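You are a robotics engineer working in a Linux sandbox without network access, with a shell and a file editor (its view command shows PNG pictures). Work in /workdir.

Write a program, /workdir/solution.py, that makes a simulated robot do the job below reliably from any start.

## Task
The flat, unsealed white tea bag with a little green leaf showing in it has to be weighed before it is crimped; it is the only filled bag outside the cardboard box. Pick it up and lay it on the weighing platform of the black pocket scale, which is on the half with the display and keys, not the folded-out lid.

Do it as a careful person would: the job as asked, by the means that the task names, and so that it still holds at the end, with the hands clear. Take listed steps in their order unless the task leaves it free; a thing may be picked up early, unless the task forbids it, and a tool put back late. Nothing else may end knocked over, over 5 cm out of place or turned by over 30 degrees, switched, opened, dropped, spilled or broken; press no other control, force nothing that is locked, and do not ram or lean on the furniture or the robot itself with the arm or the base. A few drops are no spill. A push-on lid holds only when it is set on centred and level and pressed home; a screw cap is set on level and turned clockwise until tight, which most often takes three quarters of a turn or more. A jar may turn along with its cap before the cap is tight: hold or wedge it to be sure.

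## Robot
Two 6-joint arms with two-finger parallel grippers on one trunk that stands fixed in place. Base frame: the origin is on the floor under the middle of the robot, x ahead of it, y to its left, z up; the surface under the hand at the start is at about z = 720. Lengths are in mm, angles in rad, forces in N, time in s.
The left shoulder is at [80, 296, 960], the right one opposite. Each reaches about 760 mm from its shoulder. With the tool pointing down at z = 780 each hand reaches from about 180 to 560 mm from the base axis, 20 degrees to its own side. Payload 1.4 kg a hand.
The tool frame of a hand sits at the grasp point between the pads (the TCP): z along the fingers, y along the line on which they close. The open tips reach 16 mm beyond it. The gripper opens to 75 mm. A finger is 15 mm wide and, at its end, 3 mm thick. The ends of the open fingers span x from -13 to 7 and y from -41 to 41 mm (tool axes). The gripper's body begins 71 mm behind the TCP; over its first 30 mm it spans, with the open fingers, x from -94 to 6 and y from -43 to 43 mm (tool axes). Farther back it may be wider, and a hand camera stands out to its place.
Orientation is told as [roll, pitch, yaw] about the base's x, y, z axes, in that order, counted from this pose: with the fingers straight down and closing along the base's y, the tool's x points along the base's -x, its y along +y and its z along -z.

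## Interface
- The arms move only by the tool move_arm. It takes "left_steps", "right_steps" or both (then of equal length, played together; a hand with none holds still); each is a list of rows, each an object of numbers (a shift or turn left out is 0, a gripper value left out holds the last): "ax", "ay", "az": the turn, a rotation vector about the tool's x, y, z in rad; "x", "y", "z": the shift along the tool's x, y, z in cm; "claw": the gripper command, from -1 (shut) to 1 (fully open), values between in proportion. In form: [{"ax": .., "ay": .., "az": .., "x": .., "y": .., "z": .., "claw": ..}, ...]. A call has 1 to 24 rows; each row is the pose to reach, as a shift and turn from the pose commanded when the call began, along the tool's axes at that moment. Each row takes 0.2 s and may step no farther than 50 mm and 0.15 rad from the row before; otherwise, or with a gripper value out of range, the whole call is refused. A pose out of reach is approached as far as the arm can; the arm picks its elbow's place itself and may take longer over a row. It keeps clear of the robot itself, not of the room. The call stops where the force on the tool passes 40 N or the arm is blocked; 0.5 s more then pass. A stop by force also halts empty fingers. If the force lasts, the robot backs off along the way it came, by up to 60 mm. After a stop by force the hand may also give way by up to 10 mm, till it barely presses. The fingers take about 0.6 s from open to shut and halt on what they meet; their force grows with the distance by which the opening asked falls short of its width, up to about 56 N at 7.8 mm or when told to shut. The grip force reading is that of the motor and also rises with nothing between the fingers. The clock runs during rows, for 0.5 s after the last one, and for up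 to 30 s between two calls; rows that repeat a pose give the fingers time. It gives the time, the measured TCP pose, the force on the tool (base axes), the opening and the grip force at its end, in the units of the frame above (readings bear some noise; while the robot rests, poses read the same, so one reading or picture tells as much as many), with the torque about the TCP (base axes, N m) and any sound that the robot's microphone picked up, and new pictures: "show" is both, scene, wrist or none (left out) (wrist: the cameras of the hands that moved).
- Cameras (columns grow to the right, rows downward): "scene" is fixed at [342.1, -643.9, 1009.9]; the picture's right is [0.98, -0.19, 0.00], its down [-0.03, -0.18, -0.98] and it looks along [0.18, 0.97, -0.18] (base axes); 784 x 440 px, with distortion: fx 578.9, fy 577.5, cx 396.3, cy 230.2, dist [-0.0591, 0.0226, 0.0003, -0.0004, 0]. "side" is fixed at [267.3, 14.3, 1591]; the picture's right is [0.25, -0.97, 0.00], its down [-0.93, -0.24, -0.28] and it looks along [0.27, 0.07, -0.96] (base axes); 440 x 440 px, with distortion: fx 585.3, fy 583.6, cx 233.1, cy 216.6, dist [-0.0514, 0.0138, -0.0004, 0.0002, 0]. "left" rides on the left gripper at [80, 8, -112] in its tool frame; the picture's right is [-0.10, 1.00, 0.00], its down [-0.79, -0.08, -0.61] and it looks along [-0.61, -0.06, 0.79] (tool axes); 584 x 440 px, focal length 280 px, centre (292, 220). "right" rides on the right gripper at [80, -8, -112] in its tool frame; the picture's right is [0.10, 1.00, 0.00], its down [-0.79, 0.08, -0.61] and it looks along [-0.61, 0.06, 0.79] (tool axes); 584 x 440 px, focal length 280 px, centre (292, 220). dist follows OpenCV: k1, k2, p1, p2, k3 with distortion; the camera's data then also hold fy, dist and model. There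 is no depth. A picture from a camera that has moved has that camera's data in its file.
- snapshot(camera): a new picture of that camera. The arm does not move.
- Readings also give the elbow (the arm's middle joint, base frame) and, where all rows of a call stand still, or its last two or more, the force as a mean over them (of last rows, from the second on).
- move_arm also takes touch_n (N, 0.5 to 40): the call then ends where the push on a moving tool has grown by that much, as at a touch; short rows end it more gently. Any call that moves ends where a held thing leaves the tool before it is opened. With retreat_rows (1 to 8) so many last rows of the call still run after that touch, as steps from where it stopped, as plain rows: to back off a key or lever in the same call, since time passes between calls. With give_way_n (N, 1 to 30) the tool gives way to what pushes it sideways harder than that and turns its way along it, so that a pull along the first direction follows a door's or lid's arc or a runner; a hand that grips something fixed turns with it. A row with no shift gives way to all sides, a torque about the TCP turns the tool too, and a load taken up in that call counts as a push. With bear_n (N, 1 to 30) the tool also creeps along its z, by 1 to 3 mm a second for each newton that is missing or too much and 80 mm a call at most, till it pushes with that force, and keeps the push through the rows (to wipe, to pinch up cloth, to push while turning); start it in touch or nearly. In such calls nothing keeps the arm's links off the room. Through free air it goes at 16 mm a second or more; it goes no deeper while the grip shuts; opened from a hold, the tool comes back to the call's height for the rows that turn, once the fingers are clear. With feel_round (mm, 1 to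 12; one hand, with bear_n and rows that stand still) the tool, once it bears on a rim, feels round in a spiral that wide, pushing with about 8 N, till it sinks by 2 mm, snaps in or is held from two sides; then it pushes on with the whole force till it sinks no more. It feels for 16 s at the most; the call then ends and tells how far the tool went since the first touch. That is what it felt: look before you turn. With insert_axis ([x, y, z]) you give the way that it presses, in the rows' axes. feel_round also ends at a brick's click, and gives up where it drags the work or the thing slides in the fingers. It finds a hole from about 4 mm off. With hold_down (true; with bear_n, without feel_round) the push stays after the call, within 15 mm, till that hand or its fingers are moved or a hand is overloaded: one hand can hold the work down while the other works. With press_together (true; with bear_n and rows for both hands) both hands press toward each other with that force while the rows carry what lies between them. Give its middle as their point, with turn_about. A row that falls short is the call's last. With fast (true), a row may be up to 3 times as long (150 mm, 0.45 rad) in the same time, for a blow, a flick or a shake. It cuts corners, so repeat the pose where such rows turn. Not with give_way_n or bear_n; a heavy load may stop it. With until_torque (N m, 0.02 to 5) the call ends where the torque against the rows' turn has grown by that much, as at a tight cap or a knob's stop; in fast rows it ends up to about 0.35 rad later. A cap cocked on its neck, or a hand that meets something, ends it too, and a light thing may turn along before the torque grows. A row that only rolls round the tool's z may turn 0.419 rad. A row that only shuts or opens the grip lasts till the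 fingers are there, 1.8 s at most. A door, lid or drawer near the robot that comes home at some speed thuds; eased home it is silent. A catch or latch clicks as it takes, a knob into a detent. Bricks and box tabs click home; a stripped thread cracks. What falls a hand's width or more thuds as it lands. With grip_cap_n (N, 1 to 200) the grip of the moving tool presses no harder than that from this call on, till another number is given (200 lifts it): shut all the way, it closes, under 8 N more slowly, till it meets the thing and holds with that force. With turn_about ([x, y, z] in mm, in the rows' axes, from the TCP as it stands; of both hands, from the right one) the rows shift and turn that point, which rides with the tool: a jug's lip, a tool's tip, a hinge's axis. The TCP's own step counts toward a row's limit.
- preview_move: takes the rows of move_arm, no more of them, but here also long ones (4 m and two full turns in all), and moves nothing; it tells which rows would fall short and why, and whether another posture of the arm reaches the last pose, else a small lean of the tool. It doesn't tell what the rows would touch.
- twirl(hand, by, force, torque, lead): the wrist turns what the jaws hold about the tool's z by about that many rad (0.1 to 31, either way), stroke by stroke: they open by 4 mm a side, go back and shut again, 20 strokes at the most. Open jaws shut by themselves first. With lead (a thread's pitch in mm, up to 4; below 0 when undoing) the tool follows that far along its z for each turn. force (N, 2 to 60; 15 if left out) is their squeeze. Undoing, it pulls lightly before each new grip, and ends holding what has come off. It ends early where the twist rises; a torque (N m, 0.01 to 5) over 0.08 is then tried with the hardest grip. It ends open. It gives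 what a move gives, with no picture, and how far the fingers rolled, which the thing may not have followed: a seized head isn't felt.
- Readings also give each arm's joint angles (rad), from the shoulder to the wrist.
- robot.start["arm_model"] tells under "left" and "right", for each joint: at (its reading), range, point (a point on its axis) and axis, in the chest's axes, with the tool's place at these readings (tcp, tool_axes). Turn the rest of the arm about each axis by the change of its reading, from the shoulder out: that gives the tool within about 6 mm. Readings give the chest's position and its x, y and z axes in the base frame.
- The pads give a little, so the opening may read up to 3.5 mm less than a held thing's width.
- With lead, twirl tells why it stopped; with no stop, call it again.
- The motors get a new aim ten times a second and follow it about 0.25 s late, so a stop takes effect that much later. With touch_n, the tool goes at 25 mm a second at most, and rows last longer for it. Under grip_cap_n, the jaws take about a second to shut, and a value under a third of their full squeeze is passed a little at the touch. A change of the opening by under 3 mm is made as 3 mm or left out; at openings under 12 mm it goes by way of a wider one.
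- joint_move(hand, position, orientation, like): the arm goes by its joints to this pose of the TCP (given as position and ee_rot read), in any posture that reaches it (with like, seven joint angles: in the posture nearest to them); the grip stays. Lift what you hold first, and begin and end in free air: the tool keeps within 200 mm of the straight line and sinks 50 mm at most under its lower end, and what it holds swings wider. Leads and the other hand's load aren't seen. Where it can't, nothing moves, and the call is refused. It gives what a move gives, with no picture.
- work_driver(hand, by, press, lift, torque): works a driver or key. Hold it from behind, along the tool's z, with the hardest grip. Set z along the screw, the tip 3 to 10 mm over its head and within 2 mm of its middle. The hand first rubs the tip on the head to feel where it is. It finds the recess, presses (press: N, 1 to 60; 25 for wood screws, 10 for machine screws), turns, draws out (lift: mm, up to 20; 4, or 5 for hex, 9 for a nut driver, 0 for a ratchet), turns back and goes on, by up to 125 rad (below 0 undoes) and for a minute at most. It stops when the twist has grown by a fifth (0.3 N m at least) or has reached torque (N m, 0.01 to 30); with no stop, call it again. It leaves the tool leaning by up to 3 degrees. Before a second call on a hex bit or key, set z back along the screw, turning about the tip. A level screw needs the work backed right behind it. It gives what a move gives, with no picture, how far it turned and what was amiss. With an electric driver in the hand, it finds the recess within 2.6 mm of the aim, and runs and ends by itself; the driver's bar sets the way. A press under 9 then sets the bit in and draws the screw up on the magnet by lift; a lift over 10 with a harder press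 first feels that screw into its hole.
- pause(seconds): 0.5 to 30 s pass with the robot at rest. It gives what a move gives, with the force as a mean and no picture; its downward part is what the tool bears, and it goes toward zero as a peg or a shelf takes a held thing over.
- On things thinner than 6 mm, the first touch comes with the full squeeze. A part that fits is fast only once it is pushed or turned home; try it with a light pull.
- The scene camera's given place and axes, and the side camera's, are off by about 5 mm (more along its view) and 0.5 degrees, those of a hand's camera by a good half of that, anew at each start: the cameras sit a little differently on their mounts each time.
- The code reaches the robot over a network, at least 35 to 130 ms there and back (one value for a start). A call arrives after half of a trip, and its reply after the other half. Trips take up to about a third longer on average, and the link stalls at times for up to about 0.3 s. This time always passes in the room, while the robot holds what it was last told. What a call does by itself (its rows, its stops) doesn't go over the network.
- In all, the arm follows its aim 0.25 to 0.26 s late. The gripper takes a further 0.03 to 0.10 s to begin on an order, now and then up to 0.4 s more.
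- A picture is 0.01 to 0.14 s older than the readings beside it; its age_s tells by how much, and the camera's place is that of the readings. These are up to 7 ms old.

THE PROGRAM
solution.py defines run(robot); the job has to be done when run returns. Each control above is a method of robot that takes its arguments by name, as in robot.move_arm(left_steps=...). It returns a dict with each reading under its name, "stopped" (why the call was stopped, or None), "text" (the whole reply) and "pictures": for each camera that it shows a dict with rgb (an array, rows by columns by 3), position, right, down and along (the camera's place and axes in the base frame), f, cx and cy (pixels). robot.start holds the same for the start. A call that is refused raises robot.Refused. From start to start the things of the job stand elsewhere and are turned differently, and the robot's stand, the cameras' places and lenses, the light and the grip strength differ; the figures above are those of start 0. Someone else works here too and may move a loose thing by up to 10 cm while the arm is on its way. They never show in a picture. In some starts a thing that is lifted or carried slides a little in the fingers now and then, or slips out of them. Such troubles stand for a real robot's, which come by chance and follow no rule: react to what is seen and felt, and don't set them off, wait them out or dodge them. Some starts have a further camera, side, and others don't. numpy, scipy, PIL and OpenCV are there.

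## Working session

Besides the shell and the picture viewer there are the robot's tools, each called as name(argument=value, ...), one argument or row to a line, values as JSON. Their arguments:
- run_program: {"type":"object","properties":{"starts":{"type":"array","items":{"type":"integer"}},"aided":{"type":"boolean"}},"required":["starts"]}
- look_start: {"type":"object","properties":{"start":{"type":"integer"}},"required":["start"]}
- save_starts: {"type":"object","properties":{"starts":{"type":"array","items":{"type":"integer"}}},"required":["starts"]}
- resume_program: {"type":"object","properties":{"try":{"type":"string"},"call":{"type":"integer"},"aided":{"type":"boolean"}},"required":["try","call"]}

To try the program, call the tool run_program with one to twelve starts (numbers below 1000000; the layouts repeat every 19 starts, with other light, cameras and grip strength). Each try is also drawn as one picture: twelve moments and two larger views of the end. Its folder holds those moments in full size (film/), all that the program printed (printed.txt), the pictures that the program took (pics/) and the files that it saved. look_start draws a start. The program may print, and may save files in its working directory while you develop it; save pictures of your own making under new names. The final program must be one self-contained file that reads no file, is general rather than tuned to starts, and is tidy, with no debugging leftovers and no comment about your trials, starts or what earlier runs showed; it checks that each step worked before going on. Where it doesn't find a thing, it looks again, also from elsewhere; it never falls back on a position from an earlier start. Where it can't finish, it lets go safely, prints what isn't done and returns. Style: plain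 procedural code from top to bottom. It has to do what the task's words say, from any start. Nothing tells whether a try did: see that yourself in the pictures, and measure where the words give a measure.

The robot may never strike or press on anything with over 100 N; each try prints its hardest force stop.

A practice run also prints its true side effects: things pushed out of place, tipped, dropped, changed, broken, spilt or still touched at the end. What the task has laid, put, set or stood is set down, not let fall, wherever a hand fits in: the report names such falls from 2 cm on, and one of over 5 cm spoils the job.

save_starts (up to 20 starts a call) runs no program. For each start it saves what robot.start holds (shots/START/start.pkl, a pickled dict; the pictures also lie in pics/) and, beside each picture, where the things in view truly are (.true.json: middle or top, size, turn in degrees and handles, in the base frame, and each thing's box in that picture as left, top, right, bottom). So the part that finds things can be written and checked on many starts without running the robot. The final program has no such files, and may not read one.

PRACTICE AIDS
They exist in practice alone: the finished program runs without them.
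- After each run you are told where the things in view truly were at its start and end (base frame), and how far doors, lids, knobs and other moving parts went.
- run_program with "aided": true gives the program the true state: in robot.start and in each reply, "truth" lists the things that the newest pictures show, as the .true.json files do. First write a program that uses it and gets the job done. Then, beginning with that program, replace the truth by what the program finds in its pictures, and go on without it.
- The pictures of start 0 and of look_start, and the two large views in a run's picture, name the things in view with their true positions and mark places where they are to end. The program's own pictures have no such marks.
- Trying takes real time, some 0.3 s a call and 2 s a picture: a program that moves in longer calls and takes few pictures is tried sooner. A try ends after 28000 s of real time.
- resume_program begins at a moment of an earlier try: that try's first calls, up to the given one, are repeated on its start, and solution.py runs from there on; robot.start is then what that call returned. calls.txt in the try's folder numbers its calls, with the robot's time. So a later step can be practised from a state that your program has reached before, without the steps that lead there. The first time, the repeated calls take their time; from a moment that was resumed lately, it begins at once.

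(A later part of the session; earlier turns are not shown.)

run_program(
  starts=[200,201,202,203,204,205,206,207,208,209],
)

```text
start 200: the program ran to its end; ended at 85 s after 48 calls; force stops 0; side effects: none; picture: runs/019_start200/film.png
truly, at the start (base frame, mm): unsealed tea bag middle [499.0, 163.0, 725.0], its own corners [[521.0, 203.0, 726.0], [467.0, 196.0, 726.0], [477.0, 127.0, 725.0], [531.0, 134.0, 725.0]], 100% lying open; scale platform top [654.0, -47.0, 740.0], turned -105.0 degrees; dried leaf middle [545.0, 398.0, 724.0], turned 15.0 degrees; crimping iron jaw middle [501.0, 7.0, 735.0], turned to 16.0 degrees (shut 16.0, open 0.0); dried leaf middle [486.0, 88.0, 724.0], turned 8.0 degrees; crimping iron switch middle [539.0, -31.0, 747.0], slid to 7.0 (shut 0.0, open 7.0); dried leaf middle [474.0, 76.0, 724.0], turned 45.0 degrees; mini crimping iron middle [532.0, -12.0, 735.0], turned 93.0 degrees; dried leaf middle [621.0, 405.0, 724.0], turned -28.0 degrees; scale power key middle [602.0, -51.0, 737.0], slid to -0.0 (shut 0.0, open 2.0); scale tare key middle [613.0, -54.0, 737.0], slid to -0.0 (shut 0.0, open 2.0); plastic plate middle [665.0, 160.0, 734.0], turned -90.0 degrees; scale lid middle [626.0, -101.0, 739.0], turned to 180.0 degrees (shut 0.0, open 180.0); plastic spoon middle [669.0, 126.0, 730.0], turned 71.0 degrees; leaf sack middle [627.0, -307.0, 908.0], turned -90.0 degrees; pocket scale middle [641.0, -42.0, 732.0], turned -105.0 degrees
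truly, at the end (base frame, mm): unsealed tea bag middle [651.0, -49.0, 743.0], its own corners [[687.0, -30.0, 742.0], [635.0, -12.0, 741.0], [616.0, -67.0, 743.0], [668.0, -80.0, 741.0]], 86% lying open; scale platform top [654.0, -47.0, 740.0], turned -105.0 degrees; crimping iron jaw middle [501.0, 7.0, 735.0], turned to 16.0 degrees (shut 16.0, open 0.0); crimping iron switch middle [539.0, -31.0, 747.0], slid to 7.0 (shut 0.0, open 7.0); mini crimping iron middle [532.0, -12.0, 735.0], turned 93.0 degrees; dried leaf middle [474.0, 76.0, 724.0], turned 45.0 degrees; dried leaf middle [486.0, 88.0, 724.0], turned 8.0 degrees; scale power key middle [602.0, -51.0, 737.0], slid to -0.0 (shut 0.0, open 2.0); scale tare key middle [613.0, -54.0, 737.0], slid to -0.0 (shut 0.0, open 2.0); scale lid middle [626.0, -101.0, 739.0], turned to 180.0 degrees (shut 0.0, open 180.0); pocket scale middle [641.0, -42.0, 732.0], turned -105.0 degrees; dry stalk middle [647.0, -141.0, 724.0], turned -90.0 degrees; dried leaf middle [545.0, 398.0, 724.0], turned 15.0 degrees; plastic spoon middle [669.0, 126.0, 730.0], turned 71.0 degrees; leaf sack middle [627.0, -307.0, 908.0], turned -90.0 degrees; plastic plate middle [665.0, 160.0, 734.0], turned -90.0 degrees
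truly, parts that move: crimping iron jaw turns from 16 (shut) to 0 (open) degrees: 16 at the start, 16 to 16 on the way, 16 at the end; crimping iron switch slides from 0 (shut) to 7 (open) mm: 7 at the start, 7 to 7 on the way, 7 at the end; scale power key slides from 0 (shut) to 2 (open) mm: -0 at the start, -0 to -0 on the way, -0 at the end; scale tare key slides from 0 (shut) to 2 (open) mm: -0 at the start, -0 to -0 on the way, -0 at the end; scale lid turns from 0 (shut) to 180 (open) degrees: 180 at the start, 180 to 180 on the way, 180 at the end
The tea bag lies on the weighing platform.

start 201: the program ran to its end; ended at 97 s after 52 calls; force stops 0; side effects: none; picture: runs/019_start201/film.png
truly, at the start (base frame, mm): unsealed tea bag middle [499.0, 113.0, 725.0], its own corners [[521.0, 153.0, 726.0], [467.0, 146.0, 726.0], [477.0, 76.0, 725.0], [531.0, 84.0, 725.0]], 100% lying open; scale platform top [628.0, -118.0, 740.0], turned -97.0 degrees; crimping iron jaw middle [501.0, -43.0, 735.0], turned to 16.0 degrees (shut 16.0, open 0.0); dried leaf middle [474.0, 26.0, 724.0], turned 45.0 degrees; mini crimping iron middle [532.0, -62.0, 735.0], turned 93.0 degrees; dried leaf middle [486.0, 38.0, 724.0], turned 8.0 degrees; scale power key middle [578.0, -129.0, 737.0], slid to -0.0 (shut 0.0, open 2.0); scale tare key middle [588.0, -130.0, 737.0], slid to -0.0 (shut 0.0, open 2.0); scale lid middle [608.0, -175.0, 739.0], turned to 180.0 degrees (shut 0.0, open 180.0); pocket scale middle [615.0, -114.0, 732.0], turned -97.0 degrees; leaf sack middle [627.0, -357.0, 908.0], turned -90.0 degrees
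truly, at the end (base frame, mm): unsealed tea bag middle [624.0, -118.0, 743.0], its own corners [[656.0, -90.0, 741.0], [601.0, -84.0, 741.0], [594.0, -146.0, 743.0], [649.0, -150.0, 741.0]], 97% lying open; scale platform top [628.0, -118.0, 740.0], turned -97.0 degrees; crimping iron jaw middle [501.0, -43.0, 735.0], turned to 16.0 degrees (shut 16.0, open 0.0); dried leaf middle [474.0, 26.0, 724.0], turned 45.0 degrees; crimping iron switch middle [539.0, -81.0, 747.0], slid to 7.0 (shut 0.0, open 7.0); dried leaf middle [486.0, 38.0, 724.0], turned 8.0 degrees; mini crimping iron middle [532.0, -62.0, 735.0], turned 93.0 degrees; scale power key middle [578.0, -129.0, 737.0], slid to -0.0 (shut 0.0, open 2.0); scale tare key middle [589.0, -130.0, 737.0], slid to -0.0 (shut 0.0, open 2.0); pocket scale middle [615.0, -114.0, 732.0], turned -97.0 degrees; scale lid middle [608.0, -175.0, 739.0], turned to 180.0 degrees (shut 0.0, open 180.0); dried leaf middle [545.0, 348.0, 724.0], turned 15.0 degrees; plastic spoon middle [669.0, 76.0, 730.0], turned 71.0 degrees; plastic plate middle [665.0, 110.0, 734.0], turned -90.0 degrees; dried leaf middle [601.0, 428.0, 724.0], turned -55.0 degrees; dried leaf middle [621.0, 354.0, 724.0], turned -28.0 degrees
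truly, parts that move: crimping iron jaw turns from 16 (shut) to 0 (open) degrees: 16 at the start, 16 to 16 on the way, 16 at the end; scale power key slides from 0 (shut) to 2 (open) mm: -0 at the start, -0 to -0 on the way, -0 at the end; scale tare key slides from 0 (shut) to 2 (open) mm: -0 at the start, -0 to -0 on the way, -0 at the end; scale lid turns from 0 (shut) to 180 (open) degrees: 180 at the start, 180 to 180 on the way, 180 at the end; crimping iron switch slides from 0 (shut) to 7 (open) mm: 7 at the start, 7 to 7 on the way, 7 at the end
The tea bag lies on the weighing platform.

start 202: the program ran to its end; ended at 84 s after 47 calls; force stops 0; side effects: none; picture: runs/019_start202/film.png
truly, at the start (base frame, mm): unsealed tea bag middle [549.0, 113.0, 725.0], its own corners [[571.0, 153.0, 726.0], [517.0, 146.0, 726.0], [527.0, 76.0, 725.0], [581.0, 84.0, 725.0]], 100% lying open; scale platform top [673.0, -91.0, 740.0], turned -30.0 degrees; crimping iron jaw middle [551.0, -43.0, 735.0], turned to 16.0 degrees (shut 16.0, open 0.0); mini crimping iron middle [582.0, -62.0, 735.0], turned 93.0 degrees; dried leaf middle [524.0, 26.0, 724.0], turned 45.0 degrees; dried leaf middle [536.0, 38.0, 724.0], turned 8.0 degrees; scale power key middle [663.0, -142.0, 737.0], slid to -0.0 (shut 0.0, open 2.0); leaf sack middle [677.0, -357.0, 908.0], turned -90.0 degrees; scale tare key middle [668.0, -132.0, 737.0], slid to -0.0 (shut 0.0, open 2.0); pocket scale middle [664.0, -102.0, 732.0], turned -30.0 degrees; scale lid middle [717.0, -132.0, 739.0], turned to 180.0 degrees (shut 0.0, open 180.0)
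truly, at the end (base frame, mm): unsealed tea bag middle [673.0, -85.0, 742.0], its own corners [[709.0, -71.0, 740.0], [662.0, -44.0, 743.0], [639.0, -108.0, 742.0], [693.0, -117.0, 741.0]], 93% lying open; scale platform top [673.0, -91.0, 740.0], turned -30.0 degrees; crimping iron jaw middle [551.0, -43.0, 735.0], turned to 16.0 degrees (shut 16.0, open 0.0); dried leaf middle [524.0, 26.0, 724.0], turned 45.0 degrees; dried leaf middle [536.0, 38.0, 724.0], turned 8.0 degrees; crimping iron switch middle [589.0, -81.0, 747.0], slid to 7.0 (shut 0.0, open 7.0); mini crimping iron middle [582.0, -62.0, 735.0], turned 93.0 degrees; pocket scale middle [664.0, -102.0, 732.0], turned -30.0 degrees; scale power key middle [663.0, -142.0, 737.0], slid to -0.0 (shut 0.0, open 2.0); scale tare key middle [668.0, -132.0, 737.0], slid to -0.0 (shut 0.0, open 2.0); scale lid middle [717.0, -132.0, 739.0], turned to 180.0 degrees (shut 0.0, open 180.0); plastic spoon middle [719.0, 76.0, 730.0], turned 71.0 degrees; plastic plate middle [715.0, 110.0, 734.0], turned -90.0 degrees; dried leaf middle [671.0, 354.0, 724.0], turned -28.0 degrees; leaf sack middle [677.0, -357.0, 908.0], turned -90.0 degrees
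truly, parts that move: crimping iron jaw turns from 16 (shut) to 0 (open) degrees: 16 at the start, 16 to 16 on the way, 16 at the end; scale power key slides from 0 (shut) to 2 (open) mm: -0 at the start, -0 to -0 on the way, -0 at the end; scale tare key slides from 0 (shut) to 2 (open) mm: -0 at the start, -0 to -0 on the way, -0 at the end; scale lid turns from 0 (shut) to 180 (open) degrees: 180 at the start, 180 to 180 on the way, 180 at the end; crimping iron switch slides from 0 (shut) to 7 (open) mm: 7 at the start, 7 to 7 on the way, 7 at the end
The tea bag lies on the weighing platform.

start 203: the program ran to its end; ended at 89 s after 47 calls; force stops 0; side effects: none; picture: runs/019_start203/film.png
truly, at the start (base frame, mm): unsealed tea bag middle [499.0, 113.0, 725.0], its own corners [[521.0, 153.0, 726.0], [467.0, 146.0, 726.0], [477.0, 76.0, 725.0], [531.0, 84.0, 725.0]], 100% lying open; scale platform top [644.0, -99.0, 740.0], turned -180.0 degrees; dried leaf middle [474.0, 26.0, 724.0], turned 45.0 degrees; dried leaf middle [486.0, 38.0, 724.0], turned 8.0 degrees; crimping iron jaw middle [501.0, -43.0, 735.0], turned to 16.0 degrees (shut 16.0, open 0.0); crimping iron switch middle [539.0, -81.0, 747.0], slid to 7.0 (shut 0.0, open 7.0); mini crimping iron middle [532.0, -62.0, 735.0], turned 93.0 degrees; scale lid middle [585.0, -86.0, 739.0], turned to 180.0 degrees (shut 0.0, open 180.0); scale tare key middle [627.0, -61.0, 737.0], slid to -0.0 (shut 0.0, open 2.0); scale power key middle [627.0, -50.0, 737.0], slid to -0.0 (shut 0.0, open 2.0); pocket scale middle [646.0, -85.0, 732.0], turned -180.0 degrees; leaf sack middle [627.0, -357.0, 908.0], turned -90.0 degrees; plastic plate middle [665.0, 110.0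, 734.0], turned -90.0 degrees; plastic spoon middle [669.0, 76.0, 730.0], turned 71.0 degrees; dried leaf middle [621.0, 354.0, 724.0], turned -28.0 degrees
truly, at the end (base frame, mm): unsealed tea bag middle [644.0, -106.0, 743.0], its own corners [[678.0, -86.0, 741.0], [625.0, -70.0, 743.0], [612.0, -128.0, 743.0], [664.0, -135.0, 746.0]], 83% lying open; scale platform top [644.0, -99.0, 740.0], turned -180.0 degrees; crimping iron jaw middle [501.0, -43.0, 735.0], turned to 16.0 degrees (shut 16.0, open 0.0); crimping iron switch middle [539.0, -81.0, 747.0], slid to 7.0 (shut 0.0, open 7.0); dried leaf middle [474.0, 26.0, 724.0], turned 45.0 degrees; mini crimping iron middle [532.0, -62.0, 735.0], turned 93.0 degrees; dried leaf middle [486.0, 38.0, 724.0], turned 8.0 degrees; scale lid middle [585.0, -86.0, 739.0], turned to 180.0 degrees (shut 0.0, open 180.0); scale power key middle [627.0, -50.0, 737.0], slid to -0.0 (shut 0.0, open 2.0); scale tare key middle [627.0, -61.0, 737.0], slid to -0.0 (shut 0.0, open 2.0); pocket scale middle [646.0, -85.0, 732.0], turned -180.0 degrees; plastic spoon middle [669.0, 76.0, 730.0], turned 71.0 degrees; plastic plate middle [665.0, 110.0, 734.0], turned -90.0 degrees; dry stalk middle [647.0, -191.0, 724.0], turned -90.0 degrees; dried leaf middle [621.0, 354.0, 724.0], turned -28.0 degrees; leaf sack middle [627.0, -357.0, 908.0], turned -90.0 degrees
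truly, parts that move: crimping iron jaw turns from 16 (shut) to 0 (open) degrees: 16 at the start, 16 to 16 on the way, 16 at the end; crimping iron switch slides from 0 (shut) to 7 (open) mm: 7 at the start, 7 to 7 on the way, 7 at the end; scale lid turns from 0 (shut) to 180 (open) degrees: 180 at the start, 180 to 180 on the way, 180 at the end; scale tare key slides from 0 (shut) to 2 (open) mm: -0 at the start, -0 to -0 on the way, -0 at the end; scale power key slides from 0 (shut) to 2 (open) mm: -0 at the start, -0 to -0 on the way, -0 at the end
The tea bag lies on the weighing platform.

start 204: the program ran to its end; ended at 84 s after 46 calls; force stops 0; side effects: none; picture: runs/019_start204/film.png
truly, at the start (base frame, mm): unsealed tea bag middle [499.0, 113.0, 725.0], its own corners [[521.0, 153.0, 726.0], [467.0, 146.0, 726.0], [477.0, 76.0, 725.0], [531.0, 84.0, 725.0]], 100% lying open; scale platform top [657.0, -120.0, 740.0], turned -171.0 degrees; dried leaf middle [486.0, 38.0, 724.0], turned 8.0 degrees; dried leaf middle [474.0, 26.0, 724.0], turned 45.0 degrees; crimping iron jaw middle [501.0, -43.0, 735.0], turned to 16.0 degrees (shut 16.0, open 0.0); mini crimping iron middle [532.0, -62.0, 735.0], turned 93.0 degrees; dried leaf middle [545.0, 348.0, 724.0], turned 15.0 degrees; scale lid middle [597.0, -116.0, 739.0], turned to 180.0 degrees (shut 0.0, open 180.0); plastic plate middle [665.0, 110.0, 734.0], turned -90.0 degrees; plastic spoon middle [669.0, 76.0, 730.0], turned 71.0 degrees; dried leaf middle [621.0, 354.0, 724.0], turned -28.0 degrees; scale power key middle [633.0, -74.0, 737.0], slid to -0.0 (shut 0.0, open 2.0); scale tare key middle [634.0, -85.0, 737.0], slid to -0.0 (shut 0.0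, open 2.0); leaf sack middle [627.0, -357.0, 908.0], turned -90.0 degrees; pocket scale middle [657.0, -106.0, 732.0], turned -171.0 degrees; dried leaf middle [601.0, 428.0, 724.0], turned -55.0 degrees
truly, at the end (base frame, mm): unsealed tea bag middle [661.0, -131.0, 743.0], its own corners [[688.0, -102.0, 741.0], [633.0, -101.0, 742.0], [638.0, -164.0, 742.0], [692.0, -152.0, 741.0]], 90% lying open; scale platform top [657.0, -120.0, 740.0], turned -171.0 degrees; crimping iron jaw middle [501.0, -43.0, 735.0], turned to 16.0 degrees (shut 16.0, open 0.0); crimping iron switch middle [539.0, -81.0, 747.0], slid to 7.0 (shut 0.0, open 7.0); dried leaf middle [474.0, 26.0, 724.0], turned 45.0 degrees; mini crimping iron middle [532.0, -62.0, 735.0], turned 93.0 degrees; dried leaf middle [486.0, 38.0, 724.0], turned 8.0 degrees; scale lid middle [597.0, -116.0, 739.0], turned to 180.0 degrees (shut 0.0, open 180.0); scale power key middle [633.0, -74.0, 737.0], slid to -0.0 (shut 0.0, open 2.0); scale tare key middle [634.0, -85.0, 737.0], slid to -0.0 (shut 0.0, open 2.0); pocket scale middle [657.0, -106.0, 732.0], turned -171.0 degrees; dried leaf middle [545.0, 348.0, 724.0], turned 15.0 degrees; plastic spoon middle [669.0, 76.0, 730.0], turned 71.0 degrees; dry stalk middle [647.0, -191.0, 724.0], turned -90.0 degrees; plastic plate middle [665.0, 110.0, 734.0], turned -90.0 degrees; dried leaf middle [601.0, 428.0, 724.0], turned -55.0 degrees
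truly, parts that move: crimping iron jaw turns from 16 (shut) to 0 (open) degrees: 16 at the start, 16 to 16 on the way, 16 at the end; scale lid turns from 0 (shut) to 180 (open) degrees: 180 at the start, 180 to 180 on the way, 180 at the end; scale power key slides from 0 (shut) to 2 (open) mm: -0 at the start, -0 to -0 on the way, -0 at the end; scale tare key slides from 0 (shut) to 2 (open) mm: -0 at the start, -0 to -0 on the way, -0 at the end; crimping iron switch slides from 0 (shut) to 7 (open) mm: 7 at the start, 7 to 7 on the way, 7 at the end
The tea bag lies on the weighing platform.

start 205: the program ran to its end; ended at 85 s after 46 calls; force stops 0; side effects: none; picture: runs/019_start205/film.png
truly, at the start (base frame, mm): unsealed tea bag middle [499.0, 113.0, 725.0], its own corners [[521.0, 153.0, 726.0], [467.0, 146.0, 726.0], [477.0, 77.0, 725.0], [531.0, 84.0, 725.0]], 100% lying open; scale platform top [604.0, -73.0, 740.0], turned -8.0 degrees; dried leaf middle [486.0, 38.0, 724.0], turned 8.0 degrees; crimping iron jaw middle [501.0, -43.0, 735.0], turned to 16.0 degrees (shut 16.0, open 0.0); crimping iron switch middle [539.0, -81.0, 747.0], slid to 7.0 (shut 0.0, open 7.0); mini crimping iron middle [532.0, -62.0, 735.0], turned 93.0 degrees; pocket scale middle [600.0, -86.0, 732.0], turned -8.0 degrees
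truly, at the end (base frame, mm): unsealed tea bag middle [604.0, -76.0, 744.0], its own corners [[637.0, -57.0, 740.0], [588.0, -37.0, 745.0], [575.0, -103.0, 754.0], [627.0, -104.0, 741.0]], 88% lying open; scale platform top [604.0, -73.0, 740.0], turned -8.0 degrees; crimping iron jaw middle [501.0, -43.0, 735.0], turned to 16.0 degrees (shut 16.0, open 0.0); dried leaf middle [474.0, 26.0, 724.0], turned 45.0 degrees; crimping iron switch middle [539.0, -81.0, 747.0], slid to 7.0 (shut 0.0, open 7.0); dried leaf middle [486.0, 38.0, 724.0], turned 8.0 degrees; mini crimping iron middle [532.0, -62.0, 735.0], turned 93.0 degrees; pocket scale middle [600.0, -86.0, 732.0], turned -8.0 degrees; scale tare key middle [616.0, -113.0, 737.0], slid to -0.0 (shut 0.0, open 2.0); scale power key middle [614.0, -124.0, 737.0], slid to -0.0 (shut 0.0, open 2.0); scale lid middle [660.0, -94.0, 739.0], turned to 180.0 degrees (shut 0.0, open 180.0); plastic spoon middle [669.0, 76.0, 730.0], turned 71.0 degrees; plastic plate middle [665.0, 110.0, 734.0], turned -90.0 degrees; dried leaf middle [621.0, 355.0, 724.0], turned -28.0 degrees; leaf sack middle [627.0, -357.0, 908.0], turned -90.0 degrees; dried leaf middle [827.0, 39.0, 724.0], turned -82.0 degrees
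truly, parts that move: crimping iron jaw turns from 16 (shut) to 0 (open) degrees: 16 at the start, 16 to 16 on the way, 16 at the end; crimping iron switch slides from 0 (shut) to 7 (open) mm: 7 at the start, 7 to 7 on the way, 7 at the end; scale tare key slides from 0 (shut) to 2 (open) mm: -0 at the start, -0 to -0 on the way, -0 at the end; scale power key slides from 0 (shut) to 2 (open) mm: -0 at the start, -0 to -0 on the way, -0 at the end; scale lid turns from 0 (shut) to 180 (open) degrees: 180 at the start, 180 to 180 on the way, 180 at the end
The tea bag lies on the weighing platform.

start 206: the program ran to its end; ended at 81 s after 47 calls; force stops 0; side effects: none; picture: runs/019_start206/film.png
truly, at the start (base frame, mm): unsealed tea bag middle [499.0, 163.0, 725.0], its own corners [[521.0, 203.0, 726.0], [467.0, 196.0, 726.0], [477.0, 126.0, 725.0], [531.0, 134.0, 725.0]], 100% lying open; scale platform top [657.0, -54.0, 740.0], turned -129.0 degrees; dried leaf middle [474.0, 76.0, 724.0], turned 45.0 degrees; dried leaf middle [486.0, 88.0, 724.0], turned 8.0 degrees; crimping iron jaw middle [501.0, 7.0, 735.0], turned to 16.0 degrees (shut 16.0, open 0.0); dried leaf middle [552.0, 344.0, 724.0], turned -15.0 degrees; mini crimping iron middle [532.0, -12.0, 735.0], turned 93.0 degrees; dried leaf middle [545.0, 398.0, 724.0], turned 15.0 degrees; plastic plate middle [665.0, 160.0, 734.0], turned -90.0 degrees; plastic spoon middle [669.0, 126.0, 730.0], turned 71.0 degrees; scale power key middle [608.0, -37.0, 737.0], slid to -0.0 (shut 0.0, open 2.0); scale tare key middle [617.0, -44.0, 737.0], slid to -0.0 (shut 0.0, open 2.0); dried leaf middle [621.0, 404.0, 724.0], turned -28.0 degrees; scale lid middle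 [609.0, -92.0, 739.0], turned to 180.0 degrees (shut 0.0, open 180.0); pocket scale middle [648.0, -44.0, 732.0], turned -129.0 degrees; dried leaf middle [601.0, 478.0, 724.0], turned -55.0 degrees
truly, at the end (base frame, mm): unsealed tea bag middle [655.0, -53.0, 743.0], its own corners [[691.0, -36.0, 741.0], [641.0, -14.0, 740.0], [622.0, -77.0, 745.0], [674.0, -84.0, 745.0]], 91% lying open; scale platform top [657.0, -54.0, 740.0], turned -129.0 degrees; crimping iron jaw middle [501.0, 7.0, 735.0], turned to 16.0 degrees (shut 16.0, open 0.0); crimping iron switch middle [539.0, -31.0, 747.0], slid to 7.0 (shut 0.0, open 7.0); mini crimping iron middle [532.0, -12.0, 735.0], turned 93.0 degrees; dried leaf middle [474.0, 76.0, 724.0], turned 45.0 degrees; dried leaf middle [486.0, 88.0, 724.0], turned 8.0 degrees; scale power key middle [608.0, -37.0, 737.0], slid to -0.0 (shut 0.0, open 2.0); scale tare key middle [617.0, -44.0, 737.0], slid to -0.0 (shut 0.0, open 2.0); scale lid middle [609.0, -92.0, 739.0], turned to 180.0 degrees (shut 0.0, open 180.0); pocket scale middle [648.0, -44.0, 732.0], turned -129.0 degrees; dried leaf middle [552.0, 344.0, 724.0], turned -15.0 degrees; dried leaf middle [545.0, 398.0, 724.0], turned 15.0 degrees; plastic spoon middle [669.0, 126.0, 730.0], turned 71.0 degrees; plastic plate middle [665.0, 160.0, 734.0], turned -90.0 degrees; leaf sack middle [627.0, -307.0, 908.0], turned -90.0 degrees
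truly, parts that move: crimping iron jaw turns from 16 (shut) to 0 (open) degrees: 16 at the start, 16 to 16 on the way, 16 at the end; scale power key slides from 0 (shut) to 2 (open) mm: -0 at the start, -0 to -0 on the way, -0 at the end; scale tare key slides from 0 (shut) to 2 (open) mm: -0 at the start, -0 to -0 on the way, -0 at the end; scale lid turns from 0 (shut) to 180 (open) degrees: 180 at the start, 180 to 180 on the way, 180 at the end; crimping iron switch slides from 0 (shut) to 7 (open) mm: 7 at the start, 7 to 7 on the way, 7 at the end
The tea bag lies on the weighing platform.

start 207: the program ran to its end; ended at 89 s after 46 calls; force stops 0; side effects: none; picture: runs/019_start207/film.png
truly, at the start (base frame, mm): unsealed tea bag middle [499.0, 113.0, 725.0], its own corners [[521.0, 153.0, 726.0], [467.0, 146.0, 726.0], [477.0, 77.0, 725.0], [531.0, 84.0, 725.0]], 100% lying open; scale platform top [645.0, -88.0, 740.0], turned -43.0 degrees; dried leaf middle [474.0, 26.0, 724.0], turned 45.0 degrees; crimping iron jaw middle [501.0, -43.0, 735.0], turned to 16.0 degrees (shut 16.0, open 0.0); mini crimping iron middle [532.0, -62.0, 735.0], turned 93.0 degrees; crimping iron switch middle [539.0, -81.0, 747.0], slid to 7.0 (shut 0.0, open 7.0); plastic plate middle [665.0, 110.0, 734.0], turned -90.0 degrees; dried leaf middle [621.0, 355.0, 724.0], turned -28.0 degrees; plastic spoon middle [669.0, 76.0, 730.0], turned 71.0 degrees; pocket scale middle [634.0, -96.0, 732.0], turned -43.0 degrees
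truly, at the end (base frame, mm): unsealed tea bag middle [641.0, -88.0, 743.0], its own corners [[679.0, -75.0, 741.0], [630.0, -50.0, 742.0], [604.0, -102.0, 743.0], [655.0, -122.0, 741.0]], 86% lying open; scale platform top [645.0, -88.0, 740.0], turned -43.0 degrees; crimping iron jaw middle [501.0, -43.0, 735.0], turned to 16.0 degrees (shut 16.0, open 0.0); dried leaf middle [474.0, 26.0, 724.0], turned 45.0 degrees; crimping iron switch middle [539.0, -81.0, 747.0], slid to 7.0 (shut 0.0, open 7.0); mini crimping iron middle [532.0, -62.0, 735.0], turned 93.0 degrees; dried leaf middle [486.0, 38.0, 724.0], turned 8.0 degrees; pocket scale middle [634.0, -96.0, 732.0], turned -43.0 degrees; scale power key middle [624.0, -135.0, 737.0], slid to -0.0 (shut 0.0, open 2.0); scale tare key middle [632.0, -127.0, 737.0], slid to -0.0 (shut 0.0, open 2.0); scale lid middle [679.0, -138.0, 739.0], turned to 180.0 degrees (shut 0.0, open 180.0); plastic spoon middle [669.0, 76.0, 730.0], turned 71.0 degrees; plastic plate middle [665.0, 110.0, 734.0], turned -90.0 degrees; dry stalk middle [647.0, -191.0, 724.0], turned -90.0 degrees; dried leaf middle [621.0, 355.0, 724.0], turned -28.0 degrees; leaf sack middle [627.0, -357.0, 908.0], turned -90.0 degrees
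truly, parts that move: crimping iron jaw turns from 16 (shut) to 0 (open) degrees: 16 at the start, 16 to 16 on the way, 16 at the end; crimping iron switch slides from 0 (shut) to 7 (open) mm: 7 at the start, 7 to 7 on the way, 7 at the end; scale power key slides from 0 (shut) to 2 (open) mm: -0 at the start, -0 to -0 on the way, -0 at the end; scale tare key slides from 0 (shut) to 2 (open) mm: -0 at the start, -0 to -0 on the way, -0 at the end; scale lid turns from 0 (shut) to 180 (open) degrees: 180 at the start, 180 to 180 on the way, 180 at the end
The tea bag lies on the weighing platform.

start 208: the program ran to its end; ended at 90 s after 48 calls; force stops 0; side effects: none; picture: runs/019_start208/film.png
truly, at the start (base frame, mm): unsealed tea bag middle [499.0, 113.0, 725.0], its own corners [[521.0, 153.0, 726.0], [467.0, 146.0, 726.0], [477.0, 76.0, 725.0], [531.0, 84.0, 725.0]], 100% lying open; scale platform top [639.0, -88.0, 740.0], turned -50.0 degrees; crimping iron jaw middle [501.0, -43.0, 735.0], turned to 16.0 degrees (shut 16.0, open 0.0); mini crimping iron middle [532.0, -62.0, 735.0], turned 93.0 degrees; dried leaf middle [474.0, 26.0, 724.0], turned 45.0 degrees; dried leaf middle [486.0, 38.0, 724.0], turned 8.0 degrees; scale power key middle [612.0, -133.0, 737.0], slid to -0.0 (shut 0.0, open 2.0); scale tare key middle [621.0, -126.0, 737.0], slid to -0.0 (shut 0.0, open 2.0); pocket scale middle [627.0, -95.0, 732.0], turned -50.0 degrees; dried leaf middle [552.0, 294.0, 724.0], turned -15.0 degrees; scale lid middle [666.0, -142.0, 739.0], turned to 180.0 degrees (shut 0.0, open 180.0); leaf sack middle [627.0, -357.0, 908.0], turned -90.0 degrees; plastic plate middle [665.0, 110.0, 734.0], turned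 -90.0 degrees; dried leaf middle [621.0, 354.0, 724.0], turned -28.0 degrees; plastic spoon middle [669.0, 76.0, 730.0], turned 71.0 degrees; crimping iron cord middle [552.0, -490.0, 729.0]
truly, at the end (base frame, mm): unsealed tea bag middle [640.0, -96.0, 744.0], its own corners [[665.0, -64.0, 741.0], [610.0, -68.0, 741.0], [615.0, -124.0, 749.0], [668.0, -120.0, 740.0]], 86% lying open; scale platform top [639.0, -88.0, 740.0], turned -50.0 degrees; crimping iron jaw middle [501.0, -43.0, 735.0], turned to 16.0 degrees (shut 16.0, open 0.0); dried leaf middle [474.0, 26.0, 724.0], turned 45.0 degrees; crimping iron switch middle [539.0, -81.0, 747.0], slid to 7.0 (shut 0.0, open 7.0); dried leaf middle [486.0, 38.0, 724.0], turned 8.0 degrees; mini crimping iron middle [532.0, -62.0, 735.0], turned 93.0 degrees; scale power key middle [612.0, -133.0, 737.0], slid to -0.0 (shut 0.0, open 2.0); pocket scale middle [627.0, -95.0, 732.0], turned -50.0 degrees; scale tare key middle [621.0, -126.0, 737.0], slid to -0.0 (shut 0.0, open 2.0); scale lid middle [667.0, -142.0, 739.0], turned to 180.0 degrees (shut 0.0, open 180.0); plastic spoon middle [669.0, 76.0, 730.0], turned 71.0 degrees; dried leaf middle [552.0, 294.0, 724.0], turned -15.0 degrees; plastic plate middle [665.0, 110.0, 734.0], turned -90.0 degrees; dry stalk middle [647.0, -191.0, 724.0], turned -90.0 degrees; dried leaf middle [621.0, 354.0, 724.0], turned -28.0 degrees
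truly, parts that move: crimping iron jaw turns from 16 (shut) to 0 (open) degrees: 16 at the start, 16 to 16 on the way, 16 at the end; scale power key slides from 0 (shut) to 2 (open) mm: -0 at the start, -0 to -0 on the way, -0 at the end; scale tare key slides from 0 (shut) to 2 (open) mm: -0 at the start, -0 to -0 on the way, -0 at the end; scale lid turns from 0 (shut) to 180 (open) degrees: 180 at the start, 180 to 180 on the way, 180 at the end; crimping iron switch slides from 0 (shut) to 7 (open) mm: 7 at the start, 7 to 7 on the way, 7 at the end
The tea bag lies on the weighing platform.

start 209: the program ran to its end; ended at 115 s after 66 calls; force stops 0; side effects: none; picture: runs/019_start209/film.png
truly, at the start (base frame, mm): unsealed tea bag middle [499.0, 163.0, 725.0], its own corners [[521.0, 203.0, 726.0], [467.0, 196.0, 726.0], [477.0, 126.0, 725.0], [531.0, 134.0, 725.0]], 100% lying open; scale platform top [636.0, -46.0, 740.0], turned 178.0 degrees; dried leaf middle [486.0, 88.0, 724.0], turned 8.0 degrees; dried leaf middle [474.0, 76.0, 724.0], turned 45.0 degrees; crimping iron jaw middle [501.0, 7.0, 735.0], turned to 16.0 degrees (shut 16.0, open 0.0); crimping iron switch middle [538.0, -31.0, 747.0], slid to 7.0 (shut 0.0, open 7.0); mini crimping iron middle [532.0, -12.0, 735.0], turned 93.0 degrees; scale lid middle [577.0, -30.0, 739.0], turned to 179.5 degrees (shut 0.0, open 180.0); plastic plate middle [665.0, 160.0, 734.0], turned -90.0 degrees; plastic spoon middle [669.0, 126.0, 730.0], turned 71.0 degrees; dried leaf middle [621.0, 404.0, 724.0], turned -28.0 degrees; scale power key middle [621.0, 3.0, 737.0], slid to -0.0 (shut 0.0, open 2.0); scale tare key middle [620.0, -8.0, 737.0], slid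 to -0.0 (shut 0.0, open 2.0)
truly, at the end (base frame, mm): unsealed tea bag middle [648.0, -59.0, 744.0], its own corners [[679.0, -38.0, 745.0], [625.0, -29.0, 741.0], [619.0, -80.0, 742.0], [670.0, -84.0, 741.0]], 77% lying open; scale platform top [636.0, -46.0, 740.0], turned 178.0 degrees; crimping iron jaw middle [501.0, 7.0, 735.0], turned to 16.0 degrees (shut 16.0, open 0.0); crimping iron switch middle [538.0, -31.0, 747.0], slid to 7.0 (shut 0.0, open 7.0); mini crimping iron middle [532.0, -12.0, 735.0], turned 93.0 degrees; scale lid middle [578.0, -30.0, 739.0], turned to 179.9 degrees (shut 0.0, open 180.0); dried leaf middle [474.0, 76.0, 724.0], turned 45.0 degrees; dried leaf middle [486.0, 88.0, 724.0], turned 8.0 degrees; scale tare key middle [620.0, -8.0, 737.0], slid to -0.0 (shut 0.0, open 2.0); scale power key middle [621.0, 3.0, 737.0], slid to -0.0 (shut 0.0, open 2.0); pocket scale middle [638.0, -33.0, 732.0], turned 178.0 degrees; dry stalk middle [647.0, -141.0, 724.0], turned -90.0 degrees; plastic spoon middle [669.0, 126.0, 730.0], turned 71.0 degrees; leaf sack middle [627.0, -307.0, 908.0], turned -90.0 degrees; plastic plate middle [665.0, 160.0, 734.0], turned -90.0 degrees; dried leaf middle [621.0, 404.0, 724.0], turned -28.0 degrees
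truly, parts that move: crimping iron jaw turns from 16 (shut) to 0 (open) degrees: 16 at the start, 16 to 16 on the way, 16 at the end; crimping iron switch slides from 0 (shut) to 7 (open) mm: 7 at the start, 7 to 7 on the way, 7 at the end; scale lid turns from 0 (shut) to 180 (open) degrees: 179.5 at the start, 179.5 to 179.9 on the way, 179.9 at the end; scale power key slides from 0 (shut) to 2 (open) mm: -0 at the start, -0 to -0 on the way, -0 at the end; scale tare key slides from 0 (shut) to 2 (open) mm: -0 at the start, -0 to -0 on the way, -0 at the end
The tea bag lies on the weighing platform.
```

```bash
cd /workdir && cmp solution.py dev/main.py && ls runs | tail -20 && cat runs/019_start209/calls.txt | cut -c1-220 && cat runs/019_start209/printed.txt
```

```text
016_start51
016_start52
016_start53
016_start54
016_start55
017_start52
018_start18
018_start19
018_start4
018_start52
019_start200
019_start201
019_start202
019_start203
019_start204
019_start205
019_start206
019_start207
019_start208
019_start209
1 2.2 s move_arm
2 3.6 s move_arm
3 7.7 s move_arm
4 8.8 s pause
5 8.9 s snapshot
6 12.7 s move_arm
7 13.8 s pause
8 13.9 s snapshot
9 18.2 s move_arm
10 19.4 s pause
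11 19.5 s snapshot
12 23.3 s move_arm
13 24.5 s pause
14 24.6 s snapshot
15 26.7 s move_arm
16 27.8 s pause
17 27.9 s snapshot
18 29.4 s move_arm
19 31.2 s move_arm
20 32.8 s move_arm
21 34.5 s move_arm
22 36.1 s move_arm
23 37.3 s move_arm
24 40.4 s move_arm
25 41.6 s move_arm
26 42.8 s move_arm
27 46.5 s move_arm
28 48.5 s move_arm
29 50.5 s move_arm
30 52.5 s move_arm
31 53.7 s pause
32 53.8 s snapshot
33 55.6 s move_arm
34 56.7 s pause
35 56.9 s snapshot
36 58.1 s move_arm
37 60.7 s move_arm
38 62.3 s move_arm
39 64.0 s move_arm
40 65.4 s move_arm
41 66.6 s move_arm
42 67.8 s move_arm
43 69.0 s move_arm
44 72.3 s move_arm
45 73.7 s move_arm
46 77.1 s move_arm
47 79.2 s move_arm
48 81.2 s move_arm
49 85.7 s move_arm
50 86.8 s pause
51 86.9 s snapshot
52 91.3 s move_arm
53 92.9 s move_arm
54 94.5 s move_arm
55 96.0 s move_arm
56 97.2 s move_arm
57 98.4 s move_arm
58 100.0 s move_arm
59 101.3 s move_arm
60 103.3 s move_arm
61 105.3 s move_arm
62 107.3 s move_arm
63 109.6 s move_arm
64 110.7 s pause
65 110.8 s snapshot
66 115.3 s move_arm
The tea bag lies on the weighing platform.
```

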